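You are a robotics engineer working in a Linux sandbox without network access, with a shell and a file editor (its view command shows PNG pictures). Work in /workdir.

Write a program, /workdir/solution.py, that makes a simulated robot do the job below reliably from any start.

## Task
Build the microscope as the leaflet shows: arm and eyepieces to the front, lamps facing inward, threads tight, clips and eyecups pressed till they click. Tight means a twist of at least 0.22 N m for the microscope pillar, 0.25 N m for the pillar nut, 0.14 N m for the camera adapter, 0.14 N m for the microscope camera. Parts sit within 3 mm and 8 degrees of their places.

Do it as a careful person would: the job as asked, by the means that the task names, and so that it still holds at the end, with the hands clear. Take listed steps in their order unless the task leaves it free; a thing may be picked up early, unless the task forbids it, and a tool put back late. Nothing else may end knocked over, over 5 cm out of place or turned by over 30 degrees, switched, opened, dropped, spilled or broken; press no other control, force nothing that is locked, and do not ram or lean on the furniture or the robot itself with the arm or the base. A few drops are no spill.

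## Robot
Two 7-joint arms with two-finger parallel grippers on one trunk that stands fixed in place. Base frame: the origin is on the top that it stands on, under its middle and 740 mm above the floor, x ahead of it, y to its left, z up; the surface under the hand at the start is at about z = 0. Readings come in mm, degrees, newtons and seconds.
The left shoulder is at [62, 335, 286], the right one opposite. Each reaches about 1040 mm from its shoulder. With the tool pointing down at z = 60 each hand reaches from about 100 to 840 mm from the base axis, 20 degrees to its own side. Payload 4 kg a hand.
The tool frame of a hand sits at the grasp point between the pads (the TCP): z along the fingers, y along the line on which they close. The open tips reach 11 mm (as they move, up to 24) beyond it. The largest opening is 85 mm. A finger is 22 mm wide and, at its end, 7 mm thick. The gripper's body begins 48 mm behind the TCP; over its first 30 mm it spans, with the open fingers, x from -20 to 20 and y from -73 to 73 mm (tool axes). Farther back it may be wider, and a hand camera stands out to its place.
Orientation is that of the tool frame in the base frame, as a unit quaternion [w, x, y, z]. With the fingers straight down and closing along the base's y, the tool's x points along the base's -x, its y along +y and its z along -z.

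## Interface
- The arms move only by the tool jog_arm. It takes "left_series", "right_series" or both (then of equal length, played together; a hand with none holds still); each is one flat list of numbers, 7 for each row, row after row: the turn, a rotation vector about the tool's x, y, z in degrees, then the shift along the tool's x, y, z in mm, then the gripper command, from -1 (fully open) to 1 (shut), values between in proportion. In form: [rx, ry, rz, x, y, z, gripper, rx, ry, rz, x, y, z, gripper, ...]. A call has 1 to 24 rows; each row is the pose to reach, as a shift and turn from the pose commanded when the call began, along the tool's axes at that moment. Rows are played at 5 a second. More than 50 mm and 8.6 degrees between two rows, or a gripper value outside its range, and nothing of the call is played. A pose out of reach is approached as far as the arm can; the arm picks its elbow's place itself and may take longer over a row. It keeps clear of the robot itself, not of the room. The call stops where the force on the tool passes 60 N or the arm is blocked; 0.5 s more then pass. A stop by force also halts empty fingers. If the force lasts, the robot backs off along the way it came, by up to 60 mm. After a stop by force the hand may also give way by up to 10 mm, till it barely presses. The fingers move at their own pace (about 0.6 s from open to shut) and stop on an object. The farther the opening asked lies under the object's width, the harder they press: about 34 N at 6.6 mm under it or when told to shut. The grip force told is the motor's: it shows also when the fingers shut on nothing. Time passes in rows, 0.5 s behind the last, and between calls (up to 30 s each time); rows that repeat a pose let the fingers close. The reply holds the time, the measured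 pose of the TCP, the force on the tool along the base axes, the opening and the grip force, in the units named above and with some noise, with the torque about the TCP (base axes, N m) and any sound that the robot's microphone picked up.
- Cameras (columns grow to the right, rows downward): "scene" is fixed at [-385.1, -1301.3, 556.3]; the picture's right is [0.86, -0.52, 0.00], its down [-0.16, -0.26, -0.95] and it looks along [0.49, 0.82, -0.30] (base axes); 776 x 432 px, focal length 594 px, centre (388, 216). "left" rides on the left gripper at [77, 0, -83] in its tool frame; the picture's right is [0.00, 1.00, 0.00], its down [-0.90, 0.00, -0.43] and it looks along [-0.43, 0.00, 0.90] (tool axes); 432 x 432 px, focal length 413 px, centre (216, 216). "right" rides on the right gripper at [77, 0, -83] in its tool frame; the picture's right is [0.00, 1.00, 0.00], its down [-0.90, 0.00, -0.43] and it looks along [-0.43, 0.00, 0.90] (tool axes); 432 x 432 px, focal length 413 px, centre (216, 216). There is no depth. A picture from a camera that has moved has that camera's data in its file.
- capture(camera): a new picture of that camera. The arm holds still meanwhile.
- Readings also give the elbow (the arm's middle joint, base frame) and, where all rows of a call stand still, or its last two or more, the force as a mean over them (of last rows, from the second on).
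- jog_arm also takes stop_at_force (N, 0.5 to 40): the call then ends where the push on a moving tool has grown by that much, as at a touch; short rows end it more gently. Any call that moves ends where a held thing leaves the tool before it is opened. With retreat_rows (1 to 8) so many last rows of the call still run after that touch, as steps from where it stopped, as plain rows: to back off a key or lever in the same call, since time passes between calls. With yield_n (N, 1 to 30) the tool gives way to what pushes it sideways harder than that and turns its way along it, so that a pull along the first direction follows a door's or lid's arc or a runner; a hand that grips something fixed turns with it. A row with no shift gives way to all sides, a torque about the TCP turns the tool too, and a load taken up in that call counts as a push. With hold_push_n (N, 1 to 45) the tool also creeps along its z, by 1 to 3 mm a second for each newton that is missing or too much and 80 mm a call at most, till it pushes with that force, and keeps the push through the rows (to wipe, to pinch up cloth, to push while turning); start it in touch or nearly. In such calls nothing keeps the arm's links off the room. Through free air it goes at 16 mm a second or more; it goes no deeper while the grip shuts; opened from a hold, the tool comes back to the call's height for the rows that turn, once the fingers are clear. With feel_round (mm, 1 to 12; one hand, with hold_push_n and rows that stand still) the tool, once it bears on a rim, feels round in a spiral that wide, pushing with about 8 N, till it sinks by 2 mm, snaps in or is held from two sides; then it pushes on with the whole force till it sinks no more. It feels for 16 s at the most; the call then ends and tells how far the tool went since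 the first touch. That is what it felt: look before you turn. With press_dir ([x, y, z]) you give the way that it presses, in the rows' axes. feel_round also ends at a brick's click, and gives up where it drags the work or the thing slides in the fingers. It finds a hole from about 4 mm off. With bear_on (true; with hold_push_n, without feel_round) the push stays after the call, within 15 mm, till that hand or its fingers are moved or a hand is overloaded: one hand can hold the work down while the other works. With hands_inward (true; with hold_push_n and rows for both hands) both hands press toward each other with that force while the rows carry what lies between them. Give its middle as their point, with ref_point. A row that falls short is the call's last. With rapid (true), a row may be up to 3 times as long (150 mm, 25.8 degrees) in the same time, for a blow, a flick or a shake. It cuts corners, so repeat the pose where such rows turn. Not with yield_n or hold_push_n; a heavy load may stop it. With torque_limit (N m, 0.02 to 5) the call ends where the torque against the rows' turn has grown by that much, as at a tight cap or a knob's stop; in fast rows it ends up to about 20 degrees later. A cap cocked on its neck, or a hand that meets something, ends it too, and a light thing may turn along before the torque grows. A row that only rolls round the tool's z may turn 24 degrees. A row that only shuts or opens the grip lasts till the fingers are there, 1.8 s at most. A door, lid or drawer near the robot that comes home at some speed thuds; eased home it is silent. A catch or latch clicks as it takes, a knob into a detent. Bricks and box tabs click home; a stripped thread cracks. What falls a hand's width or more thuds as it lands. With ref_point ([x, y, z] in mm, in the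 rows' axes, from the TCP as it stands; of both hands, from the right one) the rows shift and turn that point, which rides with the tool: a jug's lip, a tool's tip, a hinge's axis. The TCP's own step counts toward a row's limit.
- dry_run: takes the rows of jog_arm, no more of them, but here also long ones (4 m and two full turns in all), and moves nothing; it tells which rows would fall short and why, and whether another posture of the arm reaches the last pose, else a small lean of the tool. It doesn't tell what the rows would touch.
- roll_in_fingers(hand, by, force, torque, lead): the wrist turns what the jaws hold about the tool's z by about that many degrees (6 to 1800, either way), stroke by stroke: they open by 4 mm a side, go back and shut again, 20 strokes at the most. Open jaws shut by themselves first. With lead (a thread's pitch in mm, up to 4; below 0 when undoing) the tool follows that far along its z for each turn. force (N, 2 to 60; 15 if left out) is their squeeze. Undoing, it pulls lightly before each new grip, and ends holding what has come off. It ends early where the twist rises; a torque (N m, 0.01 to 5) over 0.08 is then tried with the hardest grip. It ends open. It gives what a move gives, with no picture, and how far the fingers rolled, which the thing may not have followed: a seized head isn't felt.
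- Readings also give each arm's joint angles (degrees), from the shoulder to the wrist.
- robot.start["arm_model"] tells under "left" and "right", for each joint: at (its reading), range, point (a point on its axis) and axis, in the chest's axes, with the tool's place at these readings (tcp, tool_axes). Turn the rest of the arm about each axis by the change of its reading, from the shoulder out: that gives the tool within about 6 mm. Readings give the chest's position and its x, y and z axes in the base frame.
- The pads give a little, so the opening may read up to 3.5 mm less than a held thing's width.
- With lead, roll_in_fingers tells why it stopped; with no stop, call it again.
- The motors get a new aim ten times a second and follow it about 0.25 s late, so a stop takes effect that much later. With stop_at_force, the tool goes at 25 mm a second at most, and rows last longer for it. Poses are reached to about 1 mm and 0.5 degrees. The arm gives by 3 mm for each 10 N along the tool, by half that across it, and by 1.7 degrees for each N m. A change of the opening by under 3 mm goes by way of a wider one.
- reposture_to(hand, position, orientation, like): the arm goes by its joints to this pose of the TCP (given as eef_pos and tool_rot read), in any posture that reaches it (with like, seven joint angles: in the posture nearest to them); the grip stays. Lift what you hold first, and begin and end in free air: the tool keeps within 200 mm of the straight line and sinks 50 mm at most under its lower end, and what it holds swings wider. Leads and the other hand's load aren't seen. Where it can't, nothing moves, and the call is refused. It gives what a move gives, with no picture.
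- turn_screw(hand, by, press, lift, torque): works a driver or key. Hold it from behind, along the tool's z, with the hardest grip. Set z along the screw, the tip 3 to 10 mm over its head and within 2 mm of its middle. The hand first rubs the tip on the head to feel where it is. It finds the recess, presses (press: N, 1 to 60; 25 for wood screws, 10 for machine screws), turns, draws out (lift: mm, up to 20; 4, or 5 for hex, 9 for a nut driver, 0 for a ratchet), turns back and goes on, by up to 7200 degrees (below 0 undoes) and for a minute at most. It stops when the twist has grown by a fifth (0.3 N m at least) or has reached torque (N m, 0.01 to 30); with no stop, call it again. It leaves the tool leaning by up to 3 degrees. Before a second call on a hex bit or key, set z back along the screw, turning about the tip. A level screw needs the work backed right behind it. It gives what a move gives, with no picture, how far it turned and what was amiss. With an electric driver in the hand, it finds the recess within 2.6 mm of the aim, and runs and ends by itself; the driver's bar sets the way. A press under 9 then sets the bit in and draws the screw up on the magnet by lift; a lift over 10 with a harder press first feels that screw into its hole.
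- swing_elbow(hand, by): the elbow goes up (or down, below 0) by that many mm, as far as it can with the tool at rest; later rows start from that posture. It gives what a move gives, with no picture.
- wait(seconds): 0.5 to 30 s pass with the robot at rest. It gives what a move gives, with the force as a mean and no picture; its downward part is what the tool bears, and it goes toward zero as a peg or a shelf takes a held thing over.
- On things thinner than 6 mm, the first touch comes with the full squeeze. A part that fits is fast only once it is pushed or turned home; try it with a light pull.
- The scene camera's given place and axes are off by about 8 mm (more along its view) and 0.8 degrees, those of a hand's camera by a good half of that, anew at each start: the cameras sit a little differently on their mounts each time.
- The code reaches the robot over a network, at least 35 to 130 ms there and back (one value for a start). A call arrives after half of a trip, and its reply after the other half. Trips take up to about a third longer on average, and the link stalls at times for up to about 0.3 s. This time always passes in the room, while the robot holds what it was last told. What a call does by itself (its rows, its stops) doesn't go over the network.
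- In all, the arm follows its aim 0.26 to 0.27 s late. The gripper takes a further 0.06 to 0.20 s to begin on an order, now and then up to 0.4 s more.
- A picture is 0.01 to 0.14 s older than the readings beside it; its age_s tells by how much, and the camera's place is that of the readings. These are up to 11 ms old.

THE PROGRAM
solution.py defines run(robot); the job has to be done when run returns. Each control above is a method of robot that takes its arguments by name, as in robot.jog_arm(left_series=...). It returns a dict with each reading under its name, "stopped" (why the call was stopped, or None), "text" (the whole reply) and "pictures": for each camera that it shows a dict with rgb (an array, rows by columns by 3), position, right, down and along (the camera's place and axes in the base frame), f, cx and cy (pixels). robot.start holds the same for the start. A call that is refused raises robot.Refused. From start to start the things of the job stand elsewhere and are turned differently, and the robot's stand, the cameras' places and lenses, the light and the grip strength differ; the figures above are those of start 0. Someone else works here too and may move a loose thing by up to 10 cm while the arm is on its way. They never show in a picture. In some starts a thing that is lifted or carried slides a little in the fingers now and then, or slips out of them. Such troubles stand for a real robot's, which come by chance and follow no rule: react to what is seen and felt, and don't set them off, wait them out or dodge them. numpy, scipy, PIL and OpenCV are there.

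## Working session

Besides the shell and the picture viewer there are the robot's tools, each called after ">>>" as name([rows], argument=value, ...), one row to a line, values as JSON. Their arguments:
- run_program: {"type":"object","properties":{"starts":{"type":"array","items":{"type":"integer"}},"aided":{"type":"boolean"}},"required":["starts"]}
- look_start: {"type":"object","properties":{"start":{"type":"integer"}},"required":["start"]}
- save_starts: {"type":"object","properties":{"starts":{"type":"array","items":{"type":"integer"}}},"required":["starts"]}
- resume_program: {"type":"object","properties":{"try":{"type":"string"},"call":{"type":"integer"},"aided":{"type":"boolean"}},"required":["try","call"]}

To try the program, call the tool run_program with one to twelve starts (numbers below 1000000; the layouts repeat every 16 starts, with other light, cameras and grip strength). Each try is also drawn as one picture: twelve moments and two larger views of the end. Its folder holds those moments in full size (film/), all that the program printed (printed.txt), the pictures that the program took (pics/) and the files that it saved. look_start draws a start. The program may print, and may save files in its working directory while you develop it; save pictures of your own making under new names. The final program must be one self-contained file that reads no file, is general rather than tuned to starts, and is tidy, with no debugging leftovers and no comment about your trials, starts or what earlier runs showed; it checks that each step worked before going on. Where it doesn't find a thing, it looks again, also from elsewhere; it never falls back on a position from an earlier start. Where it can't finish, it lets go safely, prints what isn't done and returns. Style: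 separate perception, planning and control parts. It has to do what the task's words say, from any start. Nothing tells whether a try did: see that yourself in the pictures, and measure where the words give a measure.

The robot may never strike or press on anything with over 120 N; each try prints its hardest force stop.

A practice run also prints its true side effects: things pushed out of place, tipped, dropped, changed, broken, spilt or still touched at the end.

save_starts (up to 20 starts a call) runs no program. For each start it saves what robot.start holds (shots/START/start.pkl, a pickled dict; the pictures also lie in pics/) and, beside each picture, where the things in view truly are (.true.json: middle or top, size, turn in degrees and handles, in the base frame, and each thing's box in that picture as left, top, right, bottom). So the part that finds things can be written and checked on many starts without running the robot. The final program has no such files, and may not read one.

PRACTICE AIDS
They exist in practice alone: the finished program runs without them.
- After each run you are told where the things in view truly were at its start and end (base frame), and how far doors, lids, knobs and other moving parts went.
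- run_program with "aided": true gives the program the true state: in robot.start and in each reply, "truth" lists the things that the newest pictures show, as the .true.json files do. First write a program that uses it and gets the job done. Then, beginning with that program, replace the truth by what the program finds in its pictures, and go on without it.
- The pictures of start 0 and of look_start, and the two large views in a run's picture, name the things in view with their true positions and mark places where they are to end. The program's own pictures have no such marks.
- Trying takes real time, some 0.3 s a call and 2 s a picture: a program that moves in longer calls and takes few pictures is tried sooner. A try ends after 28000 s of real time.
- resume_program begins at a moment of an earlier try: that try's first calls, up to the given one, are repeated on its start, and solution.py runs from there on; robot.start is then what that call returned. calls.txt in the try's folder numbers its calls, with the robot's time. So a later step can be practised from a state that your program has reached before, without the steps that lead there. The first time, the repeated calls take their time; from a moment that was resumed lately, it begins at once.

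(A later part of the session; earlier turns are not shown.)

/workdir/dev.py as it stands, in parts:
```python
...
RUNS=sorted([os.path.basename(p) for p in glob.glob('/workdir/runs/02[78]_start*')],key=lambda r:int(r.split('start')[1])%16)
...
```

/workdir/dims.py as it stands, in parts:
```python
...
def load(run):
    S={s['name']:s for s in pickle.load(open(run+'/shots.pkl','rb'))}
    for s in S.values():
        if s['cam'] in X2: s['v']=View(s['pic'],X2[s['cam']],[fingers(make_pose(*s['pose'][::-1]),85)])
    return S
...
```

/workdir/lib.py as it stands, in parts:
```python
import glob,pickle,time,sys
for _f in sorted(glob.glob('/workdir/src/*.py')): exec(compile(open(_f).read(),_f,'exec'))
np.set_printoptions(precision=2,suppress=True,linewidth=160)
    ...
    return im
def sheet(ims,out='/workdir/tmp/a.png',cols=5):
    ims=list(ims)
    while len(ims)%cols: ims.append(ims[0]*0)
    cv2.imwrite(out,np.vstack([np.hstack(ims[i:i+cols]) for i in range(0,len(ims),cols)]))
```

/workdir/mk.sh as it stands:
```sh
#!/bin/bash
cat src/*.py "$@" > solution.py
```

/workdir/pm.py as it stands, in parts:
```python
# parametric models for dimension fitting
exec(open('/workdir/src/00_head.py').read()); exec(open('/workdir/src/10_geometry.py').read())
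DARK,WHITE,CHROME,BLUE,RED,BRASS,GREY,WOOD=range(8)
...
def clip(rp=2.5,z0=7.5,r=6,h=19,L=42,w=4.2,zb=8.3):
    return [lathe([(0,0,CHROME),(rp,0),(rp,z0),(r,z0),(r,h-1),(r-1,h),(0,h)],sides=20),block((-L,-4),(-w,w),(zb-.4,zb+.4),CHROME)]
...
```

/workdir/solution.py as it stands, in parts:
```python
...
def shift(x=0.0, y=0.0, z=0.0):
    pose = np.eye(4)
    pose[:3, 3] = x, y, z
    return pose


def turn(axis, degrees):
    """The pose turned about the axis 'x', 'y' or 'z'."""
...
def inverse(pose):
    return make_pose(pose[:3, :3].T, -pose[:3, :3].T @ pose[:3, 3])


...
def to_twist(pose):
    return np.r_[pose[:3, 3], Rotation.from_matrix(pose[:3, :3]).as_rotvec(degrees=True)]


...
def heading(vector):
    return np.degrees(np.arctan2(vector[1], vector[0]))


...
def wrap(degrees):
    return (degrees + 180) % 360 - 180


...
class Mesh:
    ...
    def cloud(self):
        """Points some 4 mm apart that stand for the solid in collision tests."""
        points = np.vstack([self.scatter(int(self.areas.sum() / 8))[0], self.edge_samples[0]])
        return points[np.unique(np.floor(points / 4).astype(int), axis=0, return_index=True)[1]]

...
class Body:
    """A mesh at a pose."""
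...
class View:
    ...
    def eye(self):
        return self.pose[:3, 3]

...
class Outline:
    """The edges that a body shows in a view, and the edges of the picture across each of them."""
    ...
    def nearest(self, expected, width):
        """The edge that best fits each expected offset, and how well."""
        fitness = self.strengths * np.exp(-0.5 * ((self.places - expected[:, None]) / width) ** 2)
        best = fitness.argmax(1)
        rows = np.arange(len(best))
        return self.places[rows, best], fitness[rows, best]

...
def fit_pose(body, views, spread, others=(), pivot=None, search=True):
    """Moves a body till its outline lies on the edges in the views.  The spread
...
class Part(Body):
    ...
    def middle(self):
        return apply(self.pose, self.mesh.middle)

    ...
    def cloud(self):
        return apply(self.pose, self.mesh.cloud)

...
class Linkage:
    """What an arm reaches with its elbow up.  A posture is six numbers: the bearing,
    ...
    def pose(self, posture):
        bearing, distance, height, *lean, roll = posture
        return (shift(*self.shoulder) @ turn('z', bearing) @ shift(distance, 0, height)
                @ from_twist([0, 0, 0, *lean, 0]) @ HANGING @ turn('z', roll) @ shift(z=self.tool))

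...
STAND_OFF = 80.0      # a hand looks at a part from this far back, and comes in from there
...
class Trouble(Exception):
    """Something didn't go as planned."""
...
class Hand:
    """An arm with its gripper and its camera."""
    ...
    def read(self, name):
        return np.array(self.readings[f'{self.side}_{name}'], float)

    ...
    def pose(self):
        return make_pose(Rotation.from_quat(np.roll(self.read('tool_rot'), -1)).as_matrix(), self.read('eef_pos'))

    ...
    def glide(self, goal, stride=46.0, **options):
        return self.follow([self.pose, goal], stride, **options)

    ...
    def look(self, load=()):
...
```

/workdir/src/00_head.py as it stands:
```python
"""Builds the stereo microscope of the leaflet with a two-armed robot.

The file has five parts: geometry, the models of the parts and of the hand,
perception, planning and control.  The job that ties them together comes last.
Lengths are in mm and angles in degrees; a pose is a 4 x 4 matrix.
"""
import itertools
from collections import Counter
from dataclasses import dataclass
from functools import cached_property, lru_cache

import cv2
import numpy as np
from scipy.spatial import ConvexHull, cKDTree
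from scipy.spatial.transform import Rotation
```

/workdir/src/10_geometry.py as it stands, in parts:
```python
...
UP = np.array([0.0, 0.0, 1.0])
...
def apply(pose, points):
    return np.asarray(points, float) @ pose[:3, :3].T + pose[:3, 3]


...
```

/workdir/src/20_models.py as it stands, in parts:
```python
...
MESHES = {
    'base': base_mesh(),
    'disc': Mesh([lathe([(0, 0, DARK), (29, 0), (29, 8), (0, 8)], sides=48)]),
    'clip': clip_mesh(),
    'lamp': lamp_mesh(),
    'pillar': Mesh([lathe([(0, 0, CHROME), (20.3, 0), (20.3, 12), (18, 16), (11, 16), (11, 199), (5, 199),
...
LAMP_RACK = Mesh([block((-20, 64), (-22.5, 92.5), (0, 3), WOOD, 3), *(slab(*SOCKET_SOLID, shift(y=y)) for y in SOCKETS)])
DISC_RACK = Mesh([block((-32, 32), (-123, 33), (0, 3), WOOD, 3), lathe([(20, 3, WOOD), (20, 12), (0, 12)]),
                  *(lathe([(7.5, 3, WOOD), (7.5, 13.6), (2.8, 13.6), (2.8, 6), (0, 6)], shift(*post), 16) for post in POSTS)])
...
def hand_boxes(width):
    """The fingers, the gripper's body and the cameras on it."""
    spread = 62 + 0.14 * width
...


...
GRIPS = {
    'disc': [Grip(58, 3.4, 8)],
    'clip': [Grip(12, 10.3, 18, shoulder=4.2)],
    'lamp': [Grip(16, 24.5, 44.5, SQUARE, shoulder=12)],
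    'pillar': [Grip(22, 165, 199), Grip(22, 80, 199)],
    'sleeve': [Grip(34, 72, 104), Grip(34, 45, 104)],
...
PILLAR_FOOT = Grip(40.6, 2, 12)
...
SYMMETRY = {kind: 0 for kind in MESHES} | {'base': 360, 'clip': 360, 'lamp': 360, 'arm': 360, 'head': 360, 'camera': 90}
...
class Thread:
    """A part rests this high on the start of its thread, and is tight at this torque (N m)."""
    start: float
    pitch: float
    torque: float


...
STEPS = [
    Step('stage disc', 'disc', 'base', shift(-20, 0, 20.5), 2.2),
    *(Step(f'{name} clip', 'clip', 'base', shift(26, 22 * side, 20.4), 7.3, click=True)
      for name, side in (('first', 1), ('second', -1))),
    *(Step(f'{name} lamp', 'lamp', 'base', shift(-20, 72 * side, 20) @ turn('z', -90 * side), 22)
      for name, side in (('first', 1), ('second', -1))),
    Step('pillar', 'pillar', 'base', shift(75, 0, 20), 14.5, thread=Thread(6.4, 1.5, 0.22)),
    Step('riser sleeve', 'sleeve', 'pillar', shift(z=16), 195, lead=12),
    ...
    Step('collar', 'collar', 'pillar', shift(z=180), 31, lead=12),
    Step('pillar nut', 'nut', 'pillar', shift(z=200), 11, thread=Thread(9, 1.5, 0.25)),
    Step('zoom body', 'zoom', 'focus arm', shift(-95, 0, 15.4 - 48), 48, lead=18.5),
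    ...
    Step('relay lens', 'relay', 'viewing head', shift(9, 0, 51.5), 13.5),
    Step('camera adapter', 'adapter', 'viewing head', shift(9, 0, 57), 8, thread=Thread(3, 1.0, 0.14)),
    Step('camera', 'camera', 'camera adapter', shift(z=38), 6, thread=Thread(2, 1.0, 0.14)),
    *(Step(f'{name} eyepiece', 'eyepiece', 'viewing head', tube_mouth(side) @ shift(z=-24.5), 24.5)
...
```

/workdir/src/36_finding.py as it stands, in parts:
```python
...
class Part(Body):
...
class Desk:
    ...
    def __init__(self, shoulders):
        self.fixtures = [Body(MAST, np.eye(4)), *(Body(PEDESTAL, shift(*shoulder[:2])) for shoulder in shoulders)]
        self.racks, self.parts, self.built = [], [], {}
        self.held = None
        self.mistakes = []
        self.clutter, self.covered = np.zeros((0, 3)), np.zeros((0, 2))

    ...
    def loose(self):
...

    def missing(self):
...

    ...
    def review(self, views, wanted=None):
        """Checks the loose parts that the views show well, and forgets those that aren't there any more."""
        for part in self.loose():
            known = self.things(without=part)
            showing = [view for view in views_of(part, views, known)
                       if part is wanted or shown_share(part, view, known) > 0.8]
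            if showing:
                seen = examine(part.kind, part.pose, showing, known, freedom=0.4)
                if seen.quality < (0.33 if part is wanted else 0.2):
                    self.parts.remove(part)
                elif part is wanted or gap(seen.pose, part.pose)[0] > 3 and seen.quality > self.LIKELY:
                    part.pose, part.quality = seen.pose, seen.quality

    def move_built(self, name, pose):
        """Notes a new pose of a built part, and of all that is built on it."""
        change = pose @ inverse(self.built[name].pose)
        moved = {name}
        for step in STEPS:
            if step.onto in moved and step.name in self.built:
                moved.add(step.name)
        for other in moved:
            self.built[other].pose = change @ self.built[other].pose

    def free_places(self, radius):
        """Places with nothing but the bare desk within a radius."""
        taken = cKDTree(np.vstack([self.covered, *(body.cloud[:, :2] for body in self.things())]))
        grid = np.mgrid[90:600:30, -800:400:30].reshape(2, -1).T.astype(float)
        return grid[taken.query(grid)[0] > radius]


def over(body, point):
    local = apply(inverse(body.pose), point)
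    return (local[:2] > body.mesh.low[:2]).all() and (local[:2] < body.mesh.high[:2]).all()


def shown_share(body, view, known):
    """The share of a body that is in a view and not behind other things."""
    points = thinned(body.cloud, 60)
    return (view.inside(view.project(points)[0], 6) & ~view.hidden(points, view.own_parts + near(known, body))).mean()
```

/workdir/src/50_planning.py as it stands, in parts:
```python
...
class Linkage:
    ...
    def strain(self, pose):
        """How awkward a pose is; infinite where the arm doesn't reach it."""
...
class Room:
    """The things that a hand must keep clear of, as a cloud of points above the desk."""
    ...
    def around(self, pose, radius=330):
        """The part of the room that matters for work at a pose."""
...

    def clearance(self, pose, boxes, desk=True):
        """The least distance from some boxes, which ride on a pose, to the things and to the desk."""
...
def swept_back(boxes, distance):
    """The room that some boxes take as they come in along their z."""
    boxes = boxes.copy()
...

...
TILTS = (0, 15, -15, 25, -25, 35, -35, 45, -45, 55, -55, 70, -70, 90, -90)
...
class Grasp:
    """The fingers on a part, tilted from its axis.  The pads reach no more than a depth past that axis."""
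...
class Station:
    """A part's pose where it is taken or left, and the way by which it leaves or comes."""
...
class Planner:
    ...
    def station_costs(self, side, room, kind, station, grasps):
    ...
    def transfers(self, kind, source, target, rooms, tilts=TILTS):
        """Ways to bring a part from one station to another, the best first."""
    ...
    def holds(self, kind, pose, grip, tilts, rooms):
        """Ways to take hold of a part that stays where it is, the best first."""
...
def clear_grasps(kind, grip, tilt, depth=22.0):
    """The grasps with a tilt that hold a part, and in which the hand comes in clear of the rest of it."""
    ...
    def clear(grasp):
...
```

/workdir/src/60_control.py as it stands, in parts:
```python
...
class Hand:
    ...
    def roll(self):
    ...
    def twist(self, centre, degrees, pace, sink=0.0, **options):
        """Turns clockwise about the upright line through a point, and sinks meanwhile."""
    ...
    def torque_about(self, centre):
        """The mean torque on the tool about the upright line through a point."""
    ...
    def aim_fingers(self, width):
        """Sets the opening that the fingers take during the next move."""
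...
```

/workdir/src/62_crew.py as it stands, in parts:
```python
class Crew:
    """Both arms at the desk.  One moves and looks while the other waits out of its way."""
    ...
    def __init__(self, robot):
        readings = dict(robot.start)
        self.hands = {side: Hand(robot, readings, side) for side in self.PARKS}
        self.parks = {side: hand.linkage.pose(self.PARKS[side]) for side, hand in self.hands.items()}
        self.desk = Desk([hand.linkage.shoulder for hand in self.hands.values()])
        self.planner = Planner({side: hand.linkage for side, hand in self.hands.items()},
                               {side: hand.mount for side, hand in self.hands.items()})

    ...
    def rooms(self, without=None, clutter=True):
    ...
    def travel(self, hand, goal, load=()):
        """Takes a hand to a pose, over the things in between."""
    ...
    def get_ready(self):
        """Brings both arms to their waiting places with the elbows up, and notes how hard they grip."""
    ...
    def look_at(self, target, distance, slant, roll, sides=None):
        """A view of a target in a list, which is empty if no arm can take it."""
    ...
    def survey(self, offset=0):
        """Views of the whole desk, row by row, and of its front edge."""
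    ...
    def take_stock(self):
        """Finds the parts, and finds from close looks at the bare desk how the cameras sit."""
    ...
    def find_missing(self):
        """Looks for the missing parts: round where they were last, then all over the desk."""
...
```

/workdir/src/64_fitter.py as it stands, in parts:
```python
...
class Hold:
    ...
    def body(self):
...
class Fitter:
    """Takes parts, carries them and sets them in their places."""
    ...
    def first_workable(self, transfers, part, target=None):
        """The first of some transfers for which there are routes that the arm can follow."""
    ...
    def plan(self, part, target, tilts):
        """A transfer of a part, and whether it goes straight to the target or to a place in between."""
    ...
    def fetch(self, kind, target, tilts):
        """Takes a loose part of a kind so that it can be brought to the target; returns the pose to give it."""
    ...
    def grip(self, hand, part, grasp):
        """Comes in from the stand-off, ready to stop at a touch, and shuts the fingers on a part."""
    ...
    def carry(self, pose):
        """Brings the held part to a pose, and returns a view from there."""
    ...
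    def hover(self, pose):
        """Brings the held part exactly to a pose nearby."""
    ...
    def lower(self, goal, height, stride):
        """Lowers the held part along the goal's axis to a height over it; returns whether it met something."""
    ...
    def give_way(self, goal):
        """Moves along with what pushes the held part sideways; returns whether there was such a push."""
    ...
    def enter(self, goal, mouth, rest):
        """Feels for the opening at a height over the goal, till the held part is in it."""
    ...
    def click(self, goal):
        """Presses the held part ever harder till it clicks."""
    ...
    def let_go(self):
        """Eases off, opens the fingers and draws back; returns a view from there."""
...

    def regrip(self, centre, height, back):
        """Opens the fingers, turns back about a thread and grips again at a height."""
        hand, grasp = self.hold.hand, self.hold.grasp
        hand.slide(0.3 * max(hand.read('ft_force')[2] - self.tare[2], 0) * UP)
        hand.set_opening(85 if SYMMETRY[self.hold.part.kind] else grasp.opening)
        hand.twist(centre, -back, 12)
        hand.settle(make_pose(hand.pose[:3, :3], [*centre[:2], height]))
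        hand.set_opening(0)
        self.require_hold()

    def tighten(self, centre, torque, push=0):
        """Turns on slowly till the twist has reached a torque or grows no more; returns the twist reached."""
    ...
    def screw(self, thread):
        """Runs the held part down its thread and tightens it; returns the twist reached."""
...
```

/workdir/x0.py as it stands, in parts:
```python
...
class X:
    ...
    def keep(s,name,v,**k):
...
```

```bash
cd /workdir; cat > src/70_job.py <<'E'


# ======================================================================
# The job
# ======================================================================

class Job:
    """Follows the leaflet."""

    ATTEMPTS = 8
    PILLAR_TWIST, PILLAR_GIVE = 0.5, 12.0       # N m that the pillar is to end with; degrees for each N m

    def __init__(self, robot):
        self.crew = Crew(robot)
        self.desk, self.planner, self.fitter = self.crew.desk, self.crew.planner, Fitter(self.crew)
        self.twists = {}

    def tasks(self):
        """The name of each thing to do, and how to do it."""
        for step in STEPS:
            yield f'fit the {step.name}', partial(self.build, step)
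            if step.name == 'pillar':
                yield 'tighten the pillar', self.tighten_pillar
            if step.name == 'pillar nut':
                yield 'turn the arm to the front', self.square_arm
        yield 'tighten the pillar nut again', self.tighten_nut
        yield 'turn the head to the front', self.square_head

    def run(self):
        tasks = list(self.tasks())
        try:
            if not resume(self, tasks):  #DEV
              self.crew.get_ready(); self.crew.take_stock()  #DEV
            #PROD self.crew.get_ready()
            #PROD self.crew.take_stock()
            while tasks:
                checkpoint(self, tasks)  #DEV
                self.insist(*tasks[0])
                tasks.pop(0)
        except (Trouble, self.crew.refusal) as trouble:
            print(f'Giving up: {trouble}. Not done: {", ".join(name for name, _ in tasks)}.')
        self.clear_away()
        if not tasks:
            print('The microscope is built.')

    def insist(self, name, task):
        for attempt in range(self.ATTEMPTS):
            try:
                if attempt:
                    self.free_hand()
                if attempt or self.desk.lost:
                    self.crew.find_missing()
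                return task()
            except (Trouble, self.crew.refusal) as trouble:
                print(f'Trying to {name}: {trouble}.')
                log('TROUBLE', trouble); fail_fast(self)  #DEV
        raise Trouble(f'could not {name}')

    def clear_away(self):
        for action in (self.free_hand, *(partial(self.crew.park, hand) for hand in self.crew.hands.values())):
            try:
                action()
            except (Trouble, self.crew.refusal) as trouble:
                print(f'Clearing away: {trouble}.')

    def free_hand(self):
        """Ends a hold that a trouble has left: notes a part that has fallen, sets down one that is carried."""
        fitter, hold = self.fitter, self.fitter.hold
        if hold is None:
            return
        hold.hand.rest()
        if self.desk.held is None:
            fitter.let_go()
        elif not hold.firm:
            hold.part.pose = hold.body.pose
            self.desk.forget(hold.part)
            fitter.hold = self.desk.held = None
            hold.hand.glide(hold.hand.pose @ shift(z=-40), 20)
        else:
            fitter.set_aside()

    def seat_of(self, step):
        """Where a part is to go.  The arm is set a little short, by as much as the pillar will still turn."""
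        short = self.PILLAR_GIVE * max(self.PILLAR_TWIST - self.twists['pillar'], 0) if step.kind == 'arm' else 0
        return self.desk.built[step.onto].pose @ turn('z', short) @ step.seat

    def build(self, step):
        fitter, thread = self.fitter, step.thread
        seat = self.seat_of(step)
        goal = fitter.fetch(step.kind, Station(seat, seat[:3, 2] * (step.depth + 15)), (0,) if thread else TILTS)
        spin = inverse(seat) @ goal
        views = [fitter.carry(goal @ shift(z=step.depth + height)) for height in (65, 30)]
        self.locate(step.onto, views)
        goal, mouth, rest = self.seat_of(step) @ spin, step.depth - step.lead, thread.start if thread else 0
        fitter.hold.hand.heard = ''
        fitter.hover(goal @ shift(z=step.depth + 3))
        if step.lead and fitter.lower(goal, mouth + 3, fitter.BRISK):
            raise Trouble(f'the {step.kind} met something above its place')
        fitter.enter(goal, mouth, rest)
        fitter.seat(goal, rest)
        if step.click:
            fitter.click(goal)
        if thread:
            self.twists[step.name] = fitter.screw(thread)
        part = fitter.hold.part
        part.pose = self.seat_of(step)
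        self.desk.built[step.name] = part
        self.verify(step, fitter.let_go())

    def locate(self, name, views):
        """Corrects the place of a built part from views, by way of the nearest part that shows it well."""
        desk, onto = self.desk, {step.name: step.onto for step in STEPS}
        while desk.built[name].kind not in ('base', 'pillar', 'arm', 'zoom', 'head'):
            name = onto[name]
        for name in ('base', name) if name == 'pillar' else (name,):
            part = desk.built[name]
            spread = [1.5, 1.5, 0, 0, 0, {'base': 1, 'arm': 2, 'head': 6}.get(part.kind, 0)]
            fit = fit_pose(part, views, spread, [other for other in desk.built.values() if other is not part], part.pose)
            log('locate', name, to_twist(inverse(part.pose) @ fit.pose), fit.support, round(fit.length), keep=(Body(part.mesh, fit.pose), *views))  #DEV
            if fit.support > 0.3 and fit.length > 150:
                desk.move_built(name, fit.pose)

    def verify(self, step, view):
        """Checks in a view that a part has stayed in its seat."""
        part = self.desk.built[step.name]
        others = [other for other in self.desk.built.values() if other is not part]
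        fit = fit_pose(part, [view], [1, 1, 2, 0.5, 0.5, 3 * bool(SYMMETRY[part.kind])], others, part.pose)
        log('after', to_twist(inverse(part.pose) @ fit.pose), fit.support, round(fit.length), keep=(Body(part.mesh, fit.pose), view))  #DEV

    def hold_built(self, name, grip, tilts):
        """Takes hold of a built part, after a look at it; returns whether a hand could."""
        part = self.desk.built[name]
        for clutter in (True, False):
            options = self.planner.holds(part.kind, part.pose, grip, tilts, self.crew.rooms(part, clutter))
            choice = self.fitter.first_workable(options, part)
            if choice:
                hand = self.crew.hands[choice.side]
                hand.aim_fingers(85)
                self.crew.travel(hand, part.pose @ choice.grasp.pose @ shift(z=-STAND_OFF))
                self.locate(name if part.kind != 'nut' else 'pillar', [hand.look()])
                self.fitter.tare = hand.rest()
                self.fitter.grip(hand, part, choice.grasp)
                return True
        return False

    def tighten_pillar(self):
        """Tightens the pillar by its wide foot, where the fingers have more leverage than on its shaft."""
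        if self.hold_built('pillar', PILLAR_FOOT, (45, -45, 55, -55, 70, -70)):
            centre = self.desk.built['pillar'].pose[:3, 3]
            self.fitter.give_way(np.eye(4))
            self.twists['pillar'] = max(self.twists['pillar'], self.fitter.tighten(centre, 0.4))
            self.fitter.let_go()

    def tighten_nut(self):
        if self.hold_built('pillar nut', GRIPS['nut'][0], (0, 15, -15, 25, -25)):
            self.fitter.give_way(np.eye(4))
            self.fitter.tighten(self.desk.built['pillar nut'].pose[:3, 3], 0.35)
            self.fitter.let_go()

    def skew_of(self, name):
        """How far a built part is turned from the base's front, counterclockwise."""
        return wrap(heading(self.desk.built[name].pose[:3, 0]) - heading(self.desk.built['base'].pose[:3, 0]))

    def measure_skew(self, name):
        views = [view for roll in (-50, 50) for view in self.crew.look_at(self.desk.built[name].middle, 330, 12, roll)]
        for part in ('base', 'focus arm', name):
            self.locate(part, views)
        log('skew', name, self.skew_of(name))  #DEV
        return self.skew_of(name)

    def square_arm(self):
        skew = self.measure_skew('focus arm')
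        if abs(skew) > 0.8 and self.hold_built('focus arm', GRIPS['arm'][0], (0, 15, -15)):
            hand, centre = self.fitter.hold.hand, self.desk.built['pillar'].pose[:3, 3]
            for _ in range(6):
                hand.twist(centre, np.clip(skew, -1, 1), 0.5)
                log('  lever', hand.torque_about(centre), hand.read('mean force'), hand.heard)  #DEV
                skew -= np.clip(skew, -1, 1)
            self.fitter.let_go()
            self.measure_skew('focus arm')

    def square_head(self):
        skew = self.measure_skew('viewing head')


def run(robot):
    robot = Watched(robot)  #DEV
    Job(robot).run()
E
python3 - <<'E'
p='/workdir/src/20_models.py'; s=open(p).read()
s=s.replace('''    """A part rests this high on the start of its thread, and is tight at this torque (N m)."""
    start: float
    pitch: float
    torque: float
''','''    """A part rests this high on the start of its thread.  It needs a twist (N m), and is given the wanted
    one if the fingers can.  They push it (N) while it runs, and at the last."""
    start: float
    pitch: float
    needed: float
    wanted: float
    push: float = 4.0
    last_push: float = 0.0
''')
s=s.replace("Thread(6.4, 1.5, 0.22)","Thread(6.4, 1.5, 0.22, 0.4)").replace("Thread(9, 1.5, 0.25)","Thread(9, 1.5, 0.25, 0.38)")
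s=s.replace("Thread(3, 1.0, 0.14)","Thread(3, 1.0, 0.14, 0.2, 9, 14)").replace("Thread(2, 1.0, 0.14)","Thread(2, 1.0, 0.14, 0.2, 9, 14)")
open(p,'w').write(s)
p='/workdir/src/00_head.py'; s=open(p).read()
s=s.replace("cached_property, lru_cache","cached_property, lru_cache, partial"); open(p,'w').write(s)
p='/workdir/src/62_crew.py'; s=open(p).read()
s=s.replace("        readings = dict(robot.start)\n","        readings, self.refusal = dict(robot.start), robot.Refused\n"); open(p,'w').write(s)
p='/workdir/src/36_finding.py'; s=open(p).read()
s=s.replace("        self.mistakes = []\n","        self.lost, self.mistakes = [], []\n")
s=s.replace("""                if seen.quality < (0.33 if part is wanted else 0.2):
                    self.parts.remove(part)""","""                if seen.quality < (0.33 if part is wanted else 0.2):
                    self.forget(part)""")
s=s.replace("""    def move_built(self""","""    def forget(self, part):
        self.parts.remove(part)
        self.lost.append(part.middle)

    def move_built(self""")
s=s.replace("""        return grid[taken.query(grid)[0] > radius]
""","""        return grid[taken.query(grid)[0] > radius]

    def places_between(self, part, goal):
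        \"\"\"Free places for a part on its way to a goal, well apart, first those near both.\"\"\"
        wish = [330, np.clip((part.middle[1] + goal[1, 3]) / 2, -250, 100)]
        places = []
        for margin in (55, 30):
            for place in sorted(self.free_places(np.abs(part.mesh.cloud[:, :2]).max() + margin), key=lambda place: np.linalg.norm(place - wish)):
                if len(places) < (6 if margin > 30 else 12) and all(np.linalg.norm(place - other) > 70 for other in places):
                    places.append(place)
        return places

    def back_wall(self):
        \"\"\"Points that bound the room behind the parts, which the cameras don't look at.\"\"\"
        x = max([625, *(part.middle[0] for part in self.parts if part is not self.held)]) + 75
        return np.mgrid[x:x + 1, -1100:800:30, 0:720:30].reshape(3, -1).T
""")
open(p,'w').write(s)
p='/workdir/src/64_fitter.py'; s=open(p).read()
s=s.replace('''    def regrip(self''','''    def set_aside(self):
        """Draws the held part out of where it is, and stands it on a free place."""
        hold = self.hold
        self.let_go()

    def regrip(self''')
open(p,'w').write(s)
E
cat > overlay.py <<'E'
import pickle as _pk, os as _os, time as _time
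np.set_printoptions(precision=2,suppress=True,linewidth=200)
class Watched:
    me=None
    def __init__(s,r): s.r=r; s.n=0; s.start=r.start; s.Refused=r.Refused; s.t=r.start.get('time',0); s.last_text=''; Watched.me=s; s.kept=0; s.t0=_time.time()
    def __getattr__(s,k):
        f=getattr(s.r,k)
        def g(**a):
            s.n+=1; r=f(**a); s.t=r.get('time',s.t); s.last_text=r['text'][-260:]
            if r.get('stopped') and not any(o in a for o in('stop_at_force','torque_limit')): _out('  STOPPED',k,r['stopped'])
            snd=r.get('sound') or r.get('heard')
            if snd: _out('  SOUND',snd)
            return r
        return g
def _fmt(a): return '%.2f'%a if isinstance(a,(float,np.floating)) else str(a)
def _out(*a):
    w=Watched.me
    with open('log.txt','a') as f: f.write('%4d %6.0f '%(w.n,w.t)+' '.join(map(_fmt,a))+'\n')
def _draw(body,v,size=300):
    o=Outline(body,v)
    if not len(o.index): return np.zeros((size,size,3),np.uint8)
    c=(o.pixels.min(0)+o.pixels.max(0))/2; r=np.ptp(o.pixels,axis=0).max()/2+14; k=size/2/r
    im=cv2.warpAffine(v.rgb[...,::-1].copy(),np.array([[k,0,size/2-k*c[0]],[0,k,size/2-k*c[1]]]),(size,size),flags=cv2.INTER_CUBIC)
    im=(255*(im/255)**.75).astype(np.uint8)
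    for p,ff in zip((o.pixels-c)*k+size/2,o.nearest(np.zeros(len(o.index)),1.0)[1]): cv2.circle(im,(int(p[0]*16),int(p[1]*16)),11,(0,255,0) if ff>.3 else (0,0,255),-1,cv2.LINE_AA,4)
    return im
def _kind(mesh): return next((k for k,m in MESHES.items() if m is mesh),None)
def _pack(v):
    own=[(_kind(b.mesh),b.pose,None if _kind(b.mesh) else 2*float(np.abs(b.mesh.quads[:12,:,1]).min())) for b in v.own_parts]
    return dict(jpg=cv2.imencode('.png',v.rgb)[1],told=v.told,pose=v.pose,f=v.focal,side=v.camera,own=own)
def log(*a,keep=None):
    w=Watched.me
    if keep:
        name='k%04d_%d'%(w.n,w.kept); w.kept+=1; a=(*a,name); _os.makedirs('keep',exist_ok=True)
        cv2.imwrite(f'keep/{name}.jpg',np.hstack([_draw(keep[0],v) for v in keep[1:]]))
        _pk.dump(dict(kind=_kind(keep[0].mesh),pose=keep[0].pose,views=[_pack(v) for v in keep[1:]],built=[(n,p.kind,p.pose) for n,p in w.job.desk.built.items()]),open(f'keep/{name}.pkl','wb'))
    _out(*a)
def log_parts(desk,views,kind=None):
    w=Watched.me; _os.makedirs('keep',exist_ok=True)
    _pk.dump(dict(views=[_pack(v) for v in views],parts=[(p.kind,p.pose,p.quality) for p in desk.parts],racks=[(r.mesh is LAMP_RACK,r.pose) for r in desk.racks]),open('keep/s%04d.pkl'%w.n,'wb'))
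    _out('parts; missing',list(desk.missing()),'racks',len(desk.racks),'cpu %.0f'%_time.process_time(),' | '.join('%s %d,%d,%.0f L%d q%.2f'%(p.kind,*p.pose[:3,3],p.lean,p.quality) for p in desk.loose() if kind in(None,p.kind)))
def checkpoint(job,tasks):
    w=Watched.me; d=job.desk; _out('=====',tasks[0][0],'real %.0f cpu %.0f'%(_time.time()-w.t0,_time.process_time())); _os.makedirs('state',exist_ok=True)
    _pk.dump(dict(n=w.n,left=[t[0] for t in tasks],parts=[(p.kind,p.pose,p.quality) for p in d.parts],built={k:d.parts.index(p) for k,p in d.built.items()},racks=[(r.mesh is LAMP_RACK,r.pose) for r in d.racks],
      clutter=d.clutter,covered=d.covered,twists=job.twists,strength=job.planner.strength,hands={k:(h.command,h.mount_error,h.mount) for k,h in job.crew.hands.items()},
      rd={k:v for k,v in job.crew.hands['left'].readings.items() if k not in('pictures','truth')}),open('state/%04d.pkl'%w.n,'wb'))
    if STOP_AT and STOP_AT in tasks[0][0]: raise Trouble('dev stop')
_State=_pk.load(open(RESUME,'rb')) if RESUME else None
if _State:
    _Hand_init=Hand.__init__
    def _init(s,robot,readings,side):
        for k,v in _State['rd'].items(): readings.setdefault(k,v)
        robot.start=dict(robot.start,arm_model=_State['rd']['arm_model'],**{'chest position':_State['rd']['chest position']})
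        s.robot,s.readings,s.side,s.heard=robot,readings,side,''; s.linkage=Linkage(robot.start,side); s.command,s.mount_error,s.mount=_State['hands'][side]
    Hand.__init__=_init
def resume(job,tasks):
    w=Watched.me; w.job=job; S=_State
    if not S: return False
    d=job.desk; w.n=S['n']; d.parts=[Part(MESHES[k],p,k,q) for k,p,q in S['parts']]; d.built={k:d.parts[i] for k,i in S['built'].items()}
    d.racks=[Body(LAMP_RACK if a else DISC_RACK,p) for a,p in S['racks']]; d.clutter,d.covered=S['clutter'],S['covered']; job.twists=S['twists']; job.planner.strength=S['strength']
    while tasks[0][0]!=S['left'][0]: tasks.pop(0)
    return True
def fail_fast(job):
    w=Watched.me; w.fails=w.__dict__.get('fails',0)+1
    if w.fails>MAX_FAILS: job.free_hand=job.clear_away=lambda:None; raise Trouble('dev: too many troubles')
_print=print
def print(*a):
    _print(*a); _out('PRINT',*a)
E
cat > mk.py <<'E'
"""mk.py [final] [resume=path] [stop=text] [fails=n] [extra.py]"""
import sys,glob,re
opt=dict(a.split('=',1) for a in sys.argv[1:] if '=' in a)
src=''.join(open(f).read() for f in sorted(glob.glob('/workdir/src/*.py')))
if 'final' in sys.argv:
    src=''.join(l.replace('#PROD ','') for l in src.splitlines(True) if not l.rstrip().endswith('#DEV'))
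else:
    src+=f"\nRESUME={opt.get('resume')!r}; STOP_AT={opt.get('stop')!r}; MAX_FAILS={opt.get('fails',99)}\n"+open('/workdir/overlay.py').read()
    src+=''.join(open(a).read() for a in sys.argv[1:] if a.endswith('.py'))
compile(src,'solution.py','exec'); open('/workdir/solution.py','w').write(src); print(len(src.splitlines()),'lines')
E
cat tmp/o1 tmp/o2
```

```text
(no output)
```

```bash
cd /workdir; cat > t5.py <<'E'
exec(open('/workdir/dev.py').read())
def log(*a,**k): pass
class R:
    Refused=KeyError
for n in map(int,sys.argv[1:]):
    r=R(); r.start=pickle.load(open(f'/workdir/runs/{RUNS[n]}/survey.pkl','rb'))['start']; job=Job(r); D=job.desk; C=job.crew; job.twists['pillar']=.3
    d=pickle.load(open(f'tmp/desk_{n}.pkl','rb')); D.parts=[Part(MESHES[k],p,k,q) for k,p,q in d['parts']]; D.racks=[Body(LAMP_RACK if a else DISC_RACK,p) for a,p in d['racks']]
    D.clutter,D.covered=d['clutter'],d['covered']; D.built['base']=next(p for p in D.parts if p.kind=='base')
    for k,h in C.hands.items():
        h.readings[k+'_eef_pos']=C.parks[k][:3,3]; h.readings[k+'_tool_rot']=np.roll(Rotation.from_matrix(C.parks[k][:3,:3]).as_quat(),1); h.reaches=lambda p:True
    out=[]; t=time.time(); cl=[]
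    rooms=C.rooms
    def rooms2(w=None,clutter=True):
        if not clutter: cl.append(1)
        return rooms(w,clutter)
    C.rooms=rooms2
    for st in STEPS:
        seat=job.seat_of(st); tg=Station(seat,seat[:3,2]*(st.depth+15))
        c=[p for p in D.loose() if p.kind==st.kind]
        if not c: part=Part(MESHES[st.kind],seat,st.kind); D.parts.append(part); out.append(st.kind+':MISSING')
        else:
            part=min(c,key=lambda p:(p.lean>8,np.linalg.norm(p.middle-seat[:3,3]))); o=st.kind[:4]+('*' if part.lean>8 else '')
            try:
                for i in range(3):
                    cl.clear(); tr,direct=job.fitter.plan(part,tg,(0,) if st.thread else TILTS); o+=' %s%d/%.1f'%(tr.side[0].upper(),tr.grasp.tilt,tr.cost)+('!C' if cl else '')
                    if direct: break
                    part.pose=tr.goal
            except Trouble as e: o+=' FAIL'
            out.append(o)
        part.pose=seat; D.built[st.name]=part
        if st.name=='pillar':
            h=C.planner.holds('pillar',seat,PILLAR_FOOT,(45,-45,55,-55,70,-70),C.rooms(part)); out.append('foot %s%d/%.1f'%(h[0].side[0].upper(),h[0].grasp.tilt,h[0].cost) if h else 'foot NONE')
    print(n,'%.0fs'%(time.time()-t),D.built['base'].pose[:2,3].round(),', '.join(out),flush=True)
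E
sleep 200; cat tmp/o1 tmp/o2; ps aux | grep t3 | head -3
```

```text
8 137s [] 2 15948 clip 0.65 L90 z9.2
12 174s ['relay'] 2 13964 clip 0.67 L89 z3.7 (240,84) | lamp 0.48 L90 z9.2 (413,299)
13 159s [] 2 10835 clip 0.69 L91 z5.3 | lamp 0.58 L90 z11.6
14 119s [] 2 18227 clip 0.58 L90 z5.7 d3
3 73s [] 2 10823 
6 70s [] 2 14286 
11 60s [] 2 14728 
15 60s [] 2 15608 
agent     4678  0.0  0.0   4320  2640 ?        S    22:15   0:00 grep t3
```

```bash
cd /workdir; export OMP_NUM_THREADS=1; timeout 550 python3 t5.py 3 6 11 15 8 12 13 14 2>&1 | tail -20; cat tmp/o1
```

```text
Traceback (most recent call last):
  File "/workdir/t5.py", line 25, in <module>
    cl.clear(); tr,direct=job.fitter.plan(part,tg,(0,) if st.thread else TILTS); o+=' %s%d/%.1f'%(tr.side[0].upper(),tr.grasp.tilt,tr.cost)+('!C' if cl else '')
                          ~~~~~~~~~~~~~~~^^^^^^^^^^^^^^^^^^^^^^^^^^^^^^^^^^^^^^
  File "/workdir/src/64_fitter.py", line 63, in plan
    direct = self.planner.transfers(part.kind, source, target, rooms, tilts)
  File "/workdir/src/50_planning.py", line 232, in transfers
    grasps = clear_grasps(kind, grip, tilt, min(round(depth, 1), 22.0))
  File "/workdir/src/50_planning.py", line 318, in clear_grasps
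    return list(filter(clear, grasps)) if SYMMETRY[kind] else grasps * clear(grasps[0])
                                                              ~~~~~~~^~~~~~~~~~~~~~~~~~
TypeError: can't multiply sequence by non-int of type 'numpy.bool'
```

```bash
cd /workdir; sed -i 's/    return list(filter(clear, grasps)) if SYMMETRY\[kind\] else grasps \* clear(grasps\[0\])/    if SYMMETRY[kind]:\n        return list(filter(clear, grasps))\n    return grasps if clear(grasps[0]) else []/' src/50_planning.py; export OMP_NUM_THREADS=1; timeout 550 python3 t5.py 3 6 11 15 8 12 13 14 2>&1 | tail -20; cat tmp/o1
```

```text
3 297s [ 339. -516.] disc R35/1.8, clip R25/1.7, clip R25/1.8, lamp L-25/1.5, lamp R15/0.7, pill R0/1.4, foot NONE, slee R55/2.3, arm R0/0.9, coll R0/0.5, nut L-15/1.5 R0/0.4, zoom R15/0.6, head R0/0.0, rela FAIL, adap R0/0.0, came R0/0.1, eyep R15/0.7, eyep R0/0.3, eyec R0/0.8, eyec R0/0.7
0 139s [] 2 14231 lamp 0.51 L90 z11.6 | relay 0.47
4 97s [] 2 14074 eyecup 0.45 (462,-699)
5 146s [] 2 15534 clip 0.88 L11 z3.2 | eyecup 0.47 (294,-620)
7 158s [] 2 16273 clip 0.63 L90 z5.3
9 168s [] 2 16100 clip 0.61 L12 z4.7 d3 | lamp 0.55 L89 z11.5
10 112s [] 2 13861 lamp 0.46 L90 z11.1
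1 57s [] 2 17753 
2 62s [] 2 14771 
```

```bash
cd /workdir; cat > tmp/u.py <<'E'
exec(open('/workdir/dev.py').read())
ims=[]
for n in (3,0,12):
    d=pickle.load(open(f'tmp/desk_{n}.pkl','rb'))
    im=np.full((420,800,3),255,np.uint8)
    px=lambda p:(int((500-p[1])/2),int((770-p[0])/2))
    for p in d['covered']: cv2.circle(im,px(p),1,(225,225,225),-1)
    c=d['clutter']; c=c[np.argsort(c[:,2])]
    for p in c: cv2.circle(im,px(p),3,cv2.applyColorMap(np.uint8([[min(p[2]*.9,255)]]),cv2.COLORMAP_JET)[0,0].tolist(),-1)
    for k,p,q in d['parts']:
        cv2.polylines(im,[cv2.convexHull(np.array([px(a) for a in apply(p,MESHES[k].cloud)]))],True,(0,0,0)); cv2.putText(im,k[:5],px(p[:3,3]),0,.4,(0,0,200))
    ims.append(im)
    if n==3: print([(k,p[:2,3].round()) for k,p,q in d['parts'] if k=='relay'])
cv2.imwrite('tmp/a.png',np.vstack(ims))
E
python3 tmp/u.py
```

```text
Still running in the background as job /tmp/bash_jobs.1000/fe0bd2203717 (pid 4731).
```

View /workdir/tmp/a.png

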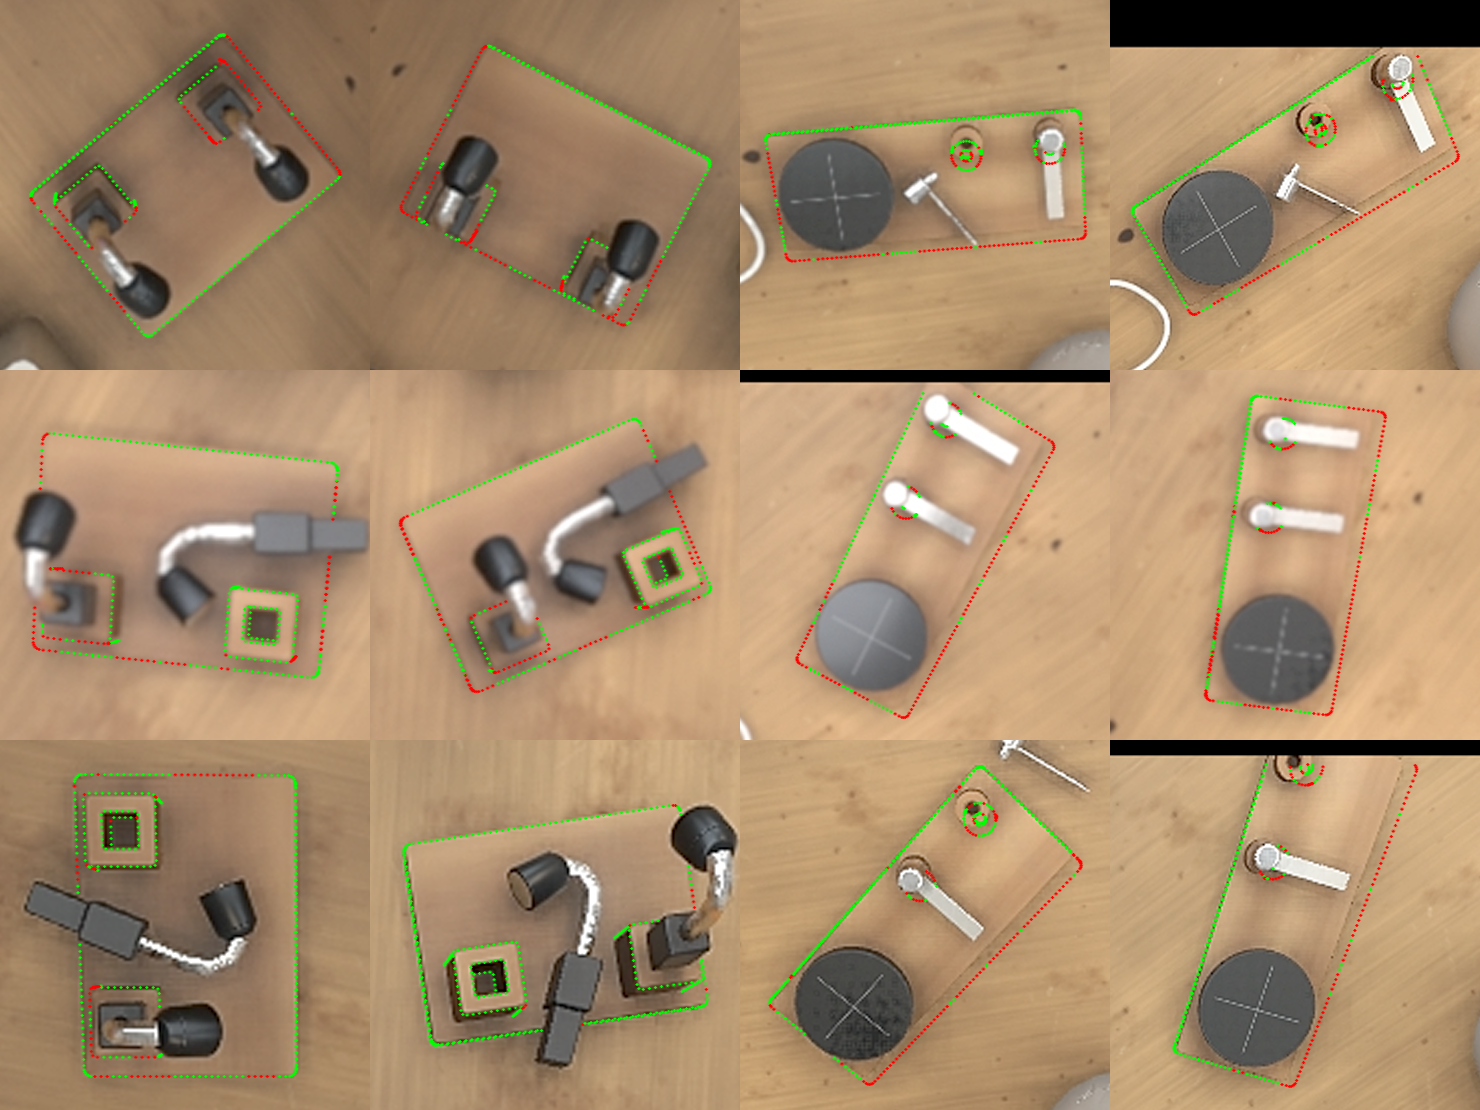

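```bash
ps aux --sort=-%cpu | head -5; free -m; cat /tmp/bash_jobs.1000/fe0bd2203717/std*
```

```text
USER       PID %CPU %MEM    VSZ   RSS TTY      STAT START   TIME COMMAND
root         1  0.1  0.2  62388 11376 ?        S<Ll 18:37   0:26 /process_api --firecracker-init --addr 0.0.0.0:2024 --max-ws-buffer-size 32768 --block-local-connections --log-vsock-port 5002 --control-vsock-port 5001 --listen-vsock-port 2024 --tcp-readiness-only --auth-required
root        41  0.0  0.0      0     0 ?        SN   18:37   0:12 [khugepaged]
               total        used        free      shared  buff/cache   available
Mem:            3987         246        3845          13          39        3740
Swap:              0           0           0
[('relay', array([ 202., -518.]))]
```

View /workdir/tmp/a.png

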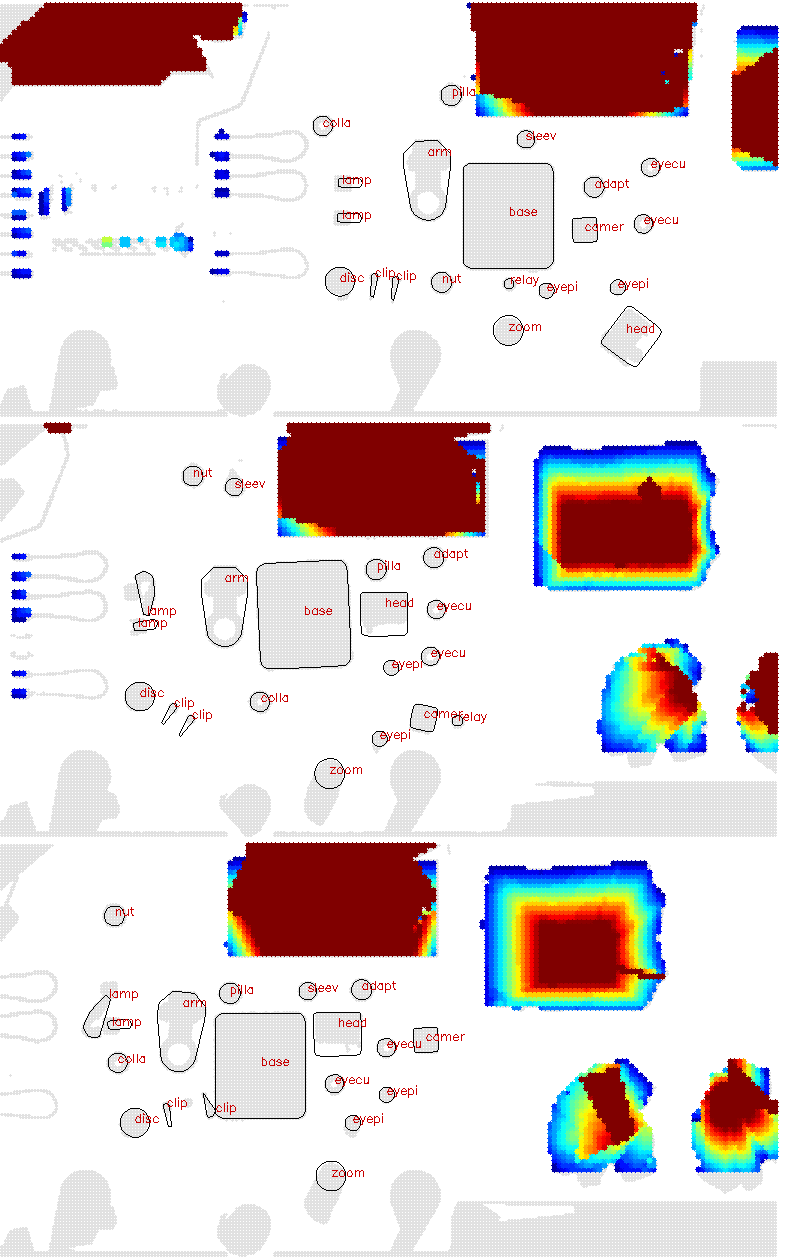

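```bash
cd /workdir; cat > tmp/u.py <<'E'
src=open('/workdir/t5.py').read().split("    for st in STEPS:")[0]
import sys; sys.argv=['',3]
exec(src)
for st in STEPS[:12]:
    p=next(p for p in D.loose() if p.kind==st.kind); p.pose=job.seat_of(st); D.built[st.name]=p
    if st.name=='pillar':
        room=C.room('right',p).around(p.pose)
        for tilt in (45,-45,55,-55,70,-70):
            gs=clear_grasps('pillar',PILLAR_FOOT,tilt); g=Grasp(PILLAR_FOOT,0,tilt); own=Room([p.mesh.cloud])
            print(tilt,len(gs),own.clearance(g.pose,hand_boxes(40.6)[4:],desk=False),own.clearance(g.pose,swept_back(hand_boxes(50),80),desk=False))
            for g in gs[::2]:
                T=p.pose@g.pose; o=hand_boxes(g.opening); print('   ',g.azimuth,'%.1f %.1f %.1f'%(C.hands['right'].linkage.strain(T),room.clearance(T,o[:2]),room.clearance(T,swept_back(o[2:],80))),end=';')
            print()
st=STEPS[12]; part=next(p for p in D.loose() if p.kind=='relay'); seat=job.seat_of(st); tg=Station(seat,seat[:3,2]*(st.depth+15))
t=time.time(); tr=C.planner.transfers('relay',Station(part.pose,40*UP),tg,C.rooms(part)); print(time.time()-t,[(a.side,a.grasp.tilt,a.grasp.azimuth,round(a.cost,1)) for a in tr[:8]])
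for tilt in TILTS:
    gs=clear_grasps('relay',GRIPS['relay'][0],tilt); room=C.room('right',part)
    print(tilt,len(gs),[(g.azimuth,round(c,1)) for c,g in C.planner.station_costs('right',room,'relay',Station(part.pose,40*UP),gs)],len(C.planner.station_costs('right',room,'relay',tg,gs)))
E
OMP_NUM_THREADS=1 timeout 200 python3 tmp/u.py
```

```text
45 24 5.885221037139959 4.710508346557617
    0 0.0 3.2 -43.4;    30 0.0 3.3 -16.3;    60 0.0 3.3 -6.9;    90 0.4 3.3 -5.8;    120 inf 3.3 -4.5;    150 inf 3.3 -22.9;    180 inf 3.2 -6.1;    210 0.5 3.3 -23.0;    240 0.1 3.3 -4.5;    270 0.0 3.2 -7.9;    300 0.0 3.2 -25.2;    330 0.0 3.3 -45.9;
-45 0 -12.263656616210938 -12.263656616210938

55 24 14.499488985110428 4.710508346557617
    0 0.3 3.0 -37.9;    30 0.0 3.0 -17.7;    60 0.0 3.0 -16.8;    90 0.4 3.0 -16.7;    120 inf 3.0 -19.6;    150 inf 3.1 -27.2;    180 inf 3.0 -20.0;    210 0.5 3.0 -27.7;    240 0.1 3.0 -19.4;    270 0.0 3.0 -10.5;    300 0.2 3.0 -30.7;    330 0.8 3.0 -38.0;
-55 24 7.842593273727015 4.710508346557617
    0 inf 3.0 -20.0;    30 inf 3.0 -27.7;    60 inf 3.0 -19.4;    90 2.3 3.0 -3.6;    120 inf 3.0 -24.9;    150 inf 3.0 -45.9;    180 inf 3.0 -43.4;    210 2.3 3.0 -17.7;    240 2.4 3.0 1.5;    270 inf 3.0 1.6;    300 inf 3.0 -19.6;    330 inf 3.1 -27.2;
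70 24 20.39095770790274 4.710508346557617
    0 inf 2.6 -31.5;    30 0.4 2.7 -25.2;    60 0.1 2.6 -25.2;    90 0.4 2.7 -26.5;    120 2.2 1.6 -25.2;    150 inf 2.7 -26.5;    180 inf 2.6 -25.2;    210 0.4 2.6 -27.1;    240 0.1 1.0 -32.4;    270 0.2 2.6 -25.2;    300 inf 2.6 -38.7;    330 inf 2.6 -36.4;
-70 24 20.442619360953582 4.710508346557617
    0 inf 2.6 -12.5;    30 inf 2.6 -27.1;    60 inf 1.0 -19.4;    90 2.5 2.6 -10.7;    120 inf 2.6 -34.2;    150 inf 2.6 -36.4;    180 inf 2.6 -31.5;    210 2.7 2.7 -19.3;    240 inf 2.6 -16.8;    270 inf 2.7 -16.7;    300 3.9 1.6 -19.9;    330 inf 2.7 -26.5;
4.170288801193237 [('right', 25, 240, np.float64(1.5)), ('right', 25, 225, np.float64(1.5)), ('right', 25, 225, np.float64(1.6)), ('right', 15, 240, np.float64(1.7)), ('right', 25, 225, np.float64(1.7)), ('right', 15, 240, np.float64(1.8)), ('right', 15, 240, np.float64(1.8)), ('right', 15, 225, np.float64(1.9))]
0 24 [] 22
15 24 [(225, np.float64(1.0)), (240, np.float64(0.9)), (255, np.float64(1.2))] 22
-15 24 [(45, np.float64(3.5))] 20
25 24 [(210, np.float64(2.0)), (225, np.float64(0.3)), (240, np.float64(0.2)), (255, np.float64(0.7)), (270, np.float64(1.6))] 22
-25 24 [] 20
35 24 [(225, np.float64(0.4)), (240, np.float64(0.3)), (255, np.float64(0.8)), (270, np.float64(1.3)), (285, np.float64(1.7))] 16
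-35 24 [] 18
45 24 [(240, np.float64(0.8)), (255, np.float64(1.0)), (270, np.float64(1.3)), (285, np.float64(1.5))] 14
-45 24 [] 14
55 24 [] 10
-55 24 [] 10
70 24 [] 2
-70 24 [] 2
90 24 [] 1
-90 24 [] 0
```

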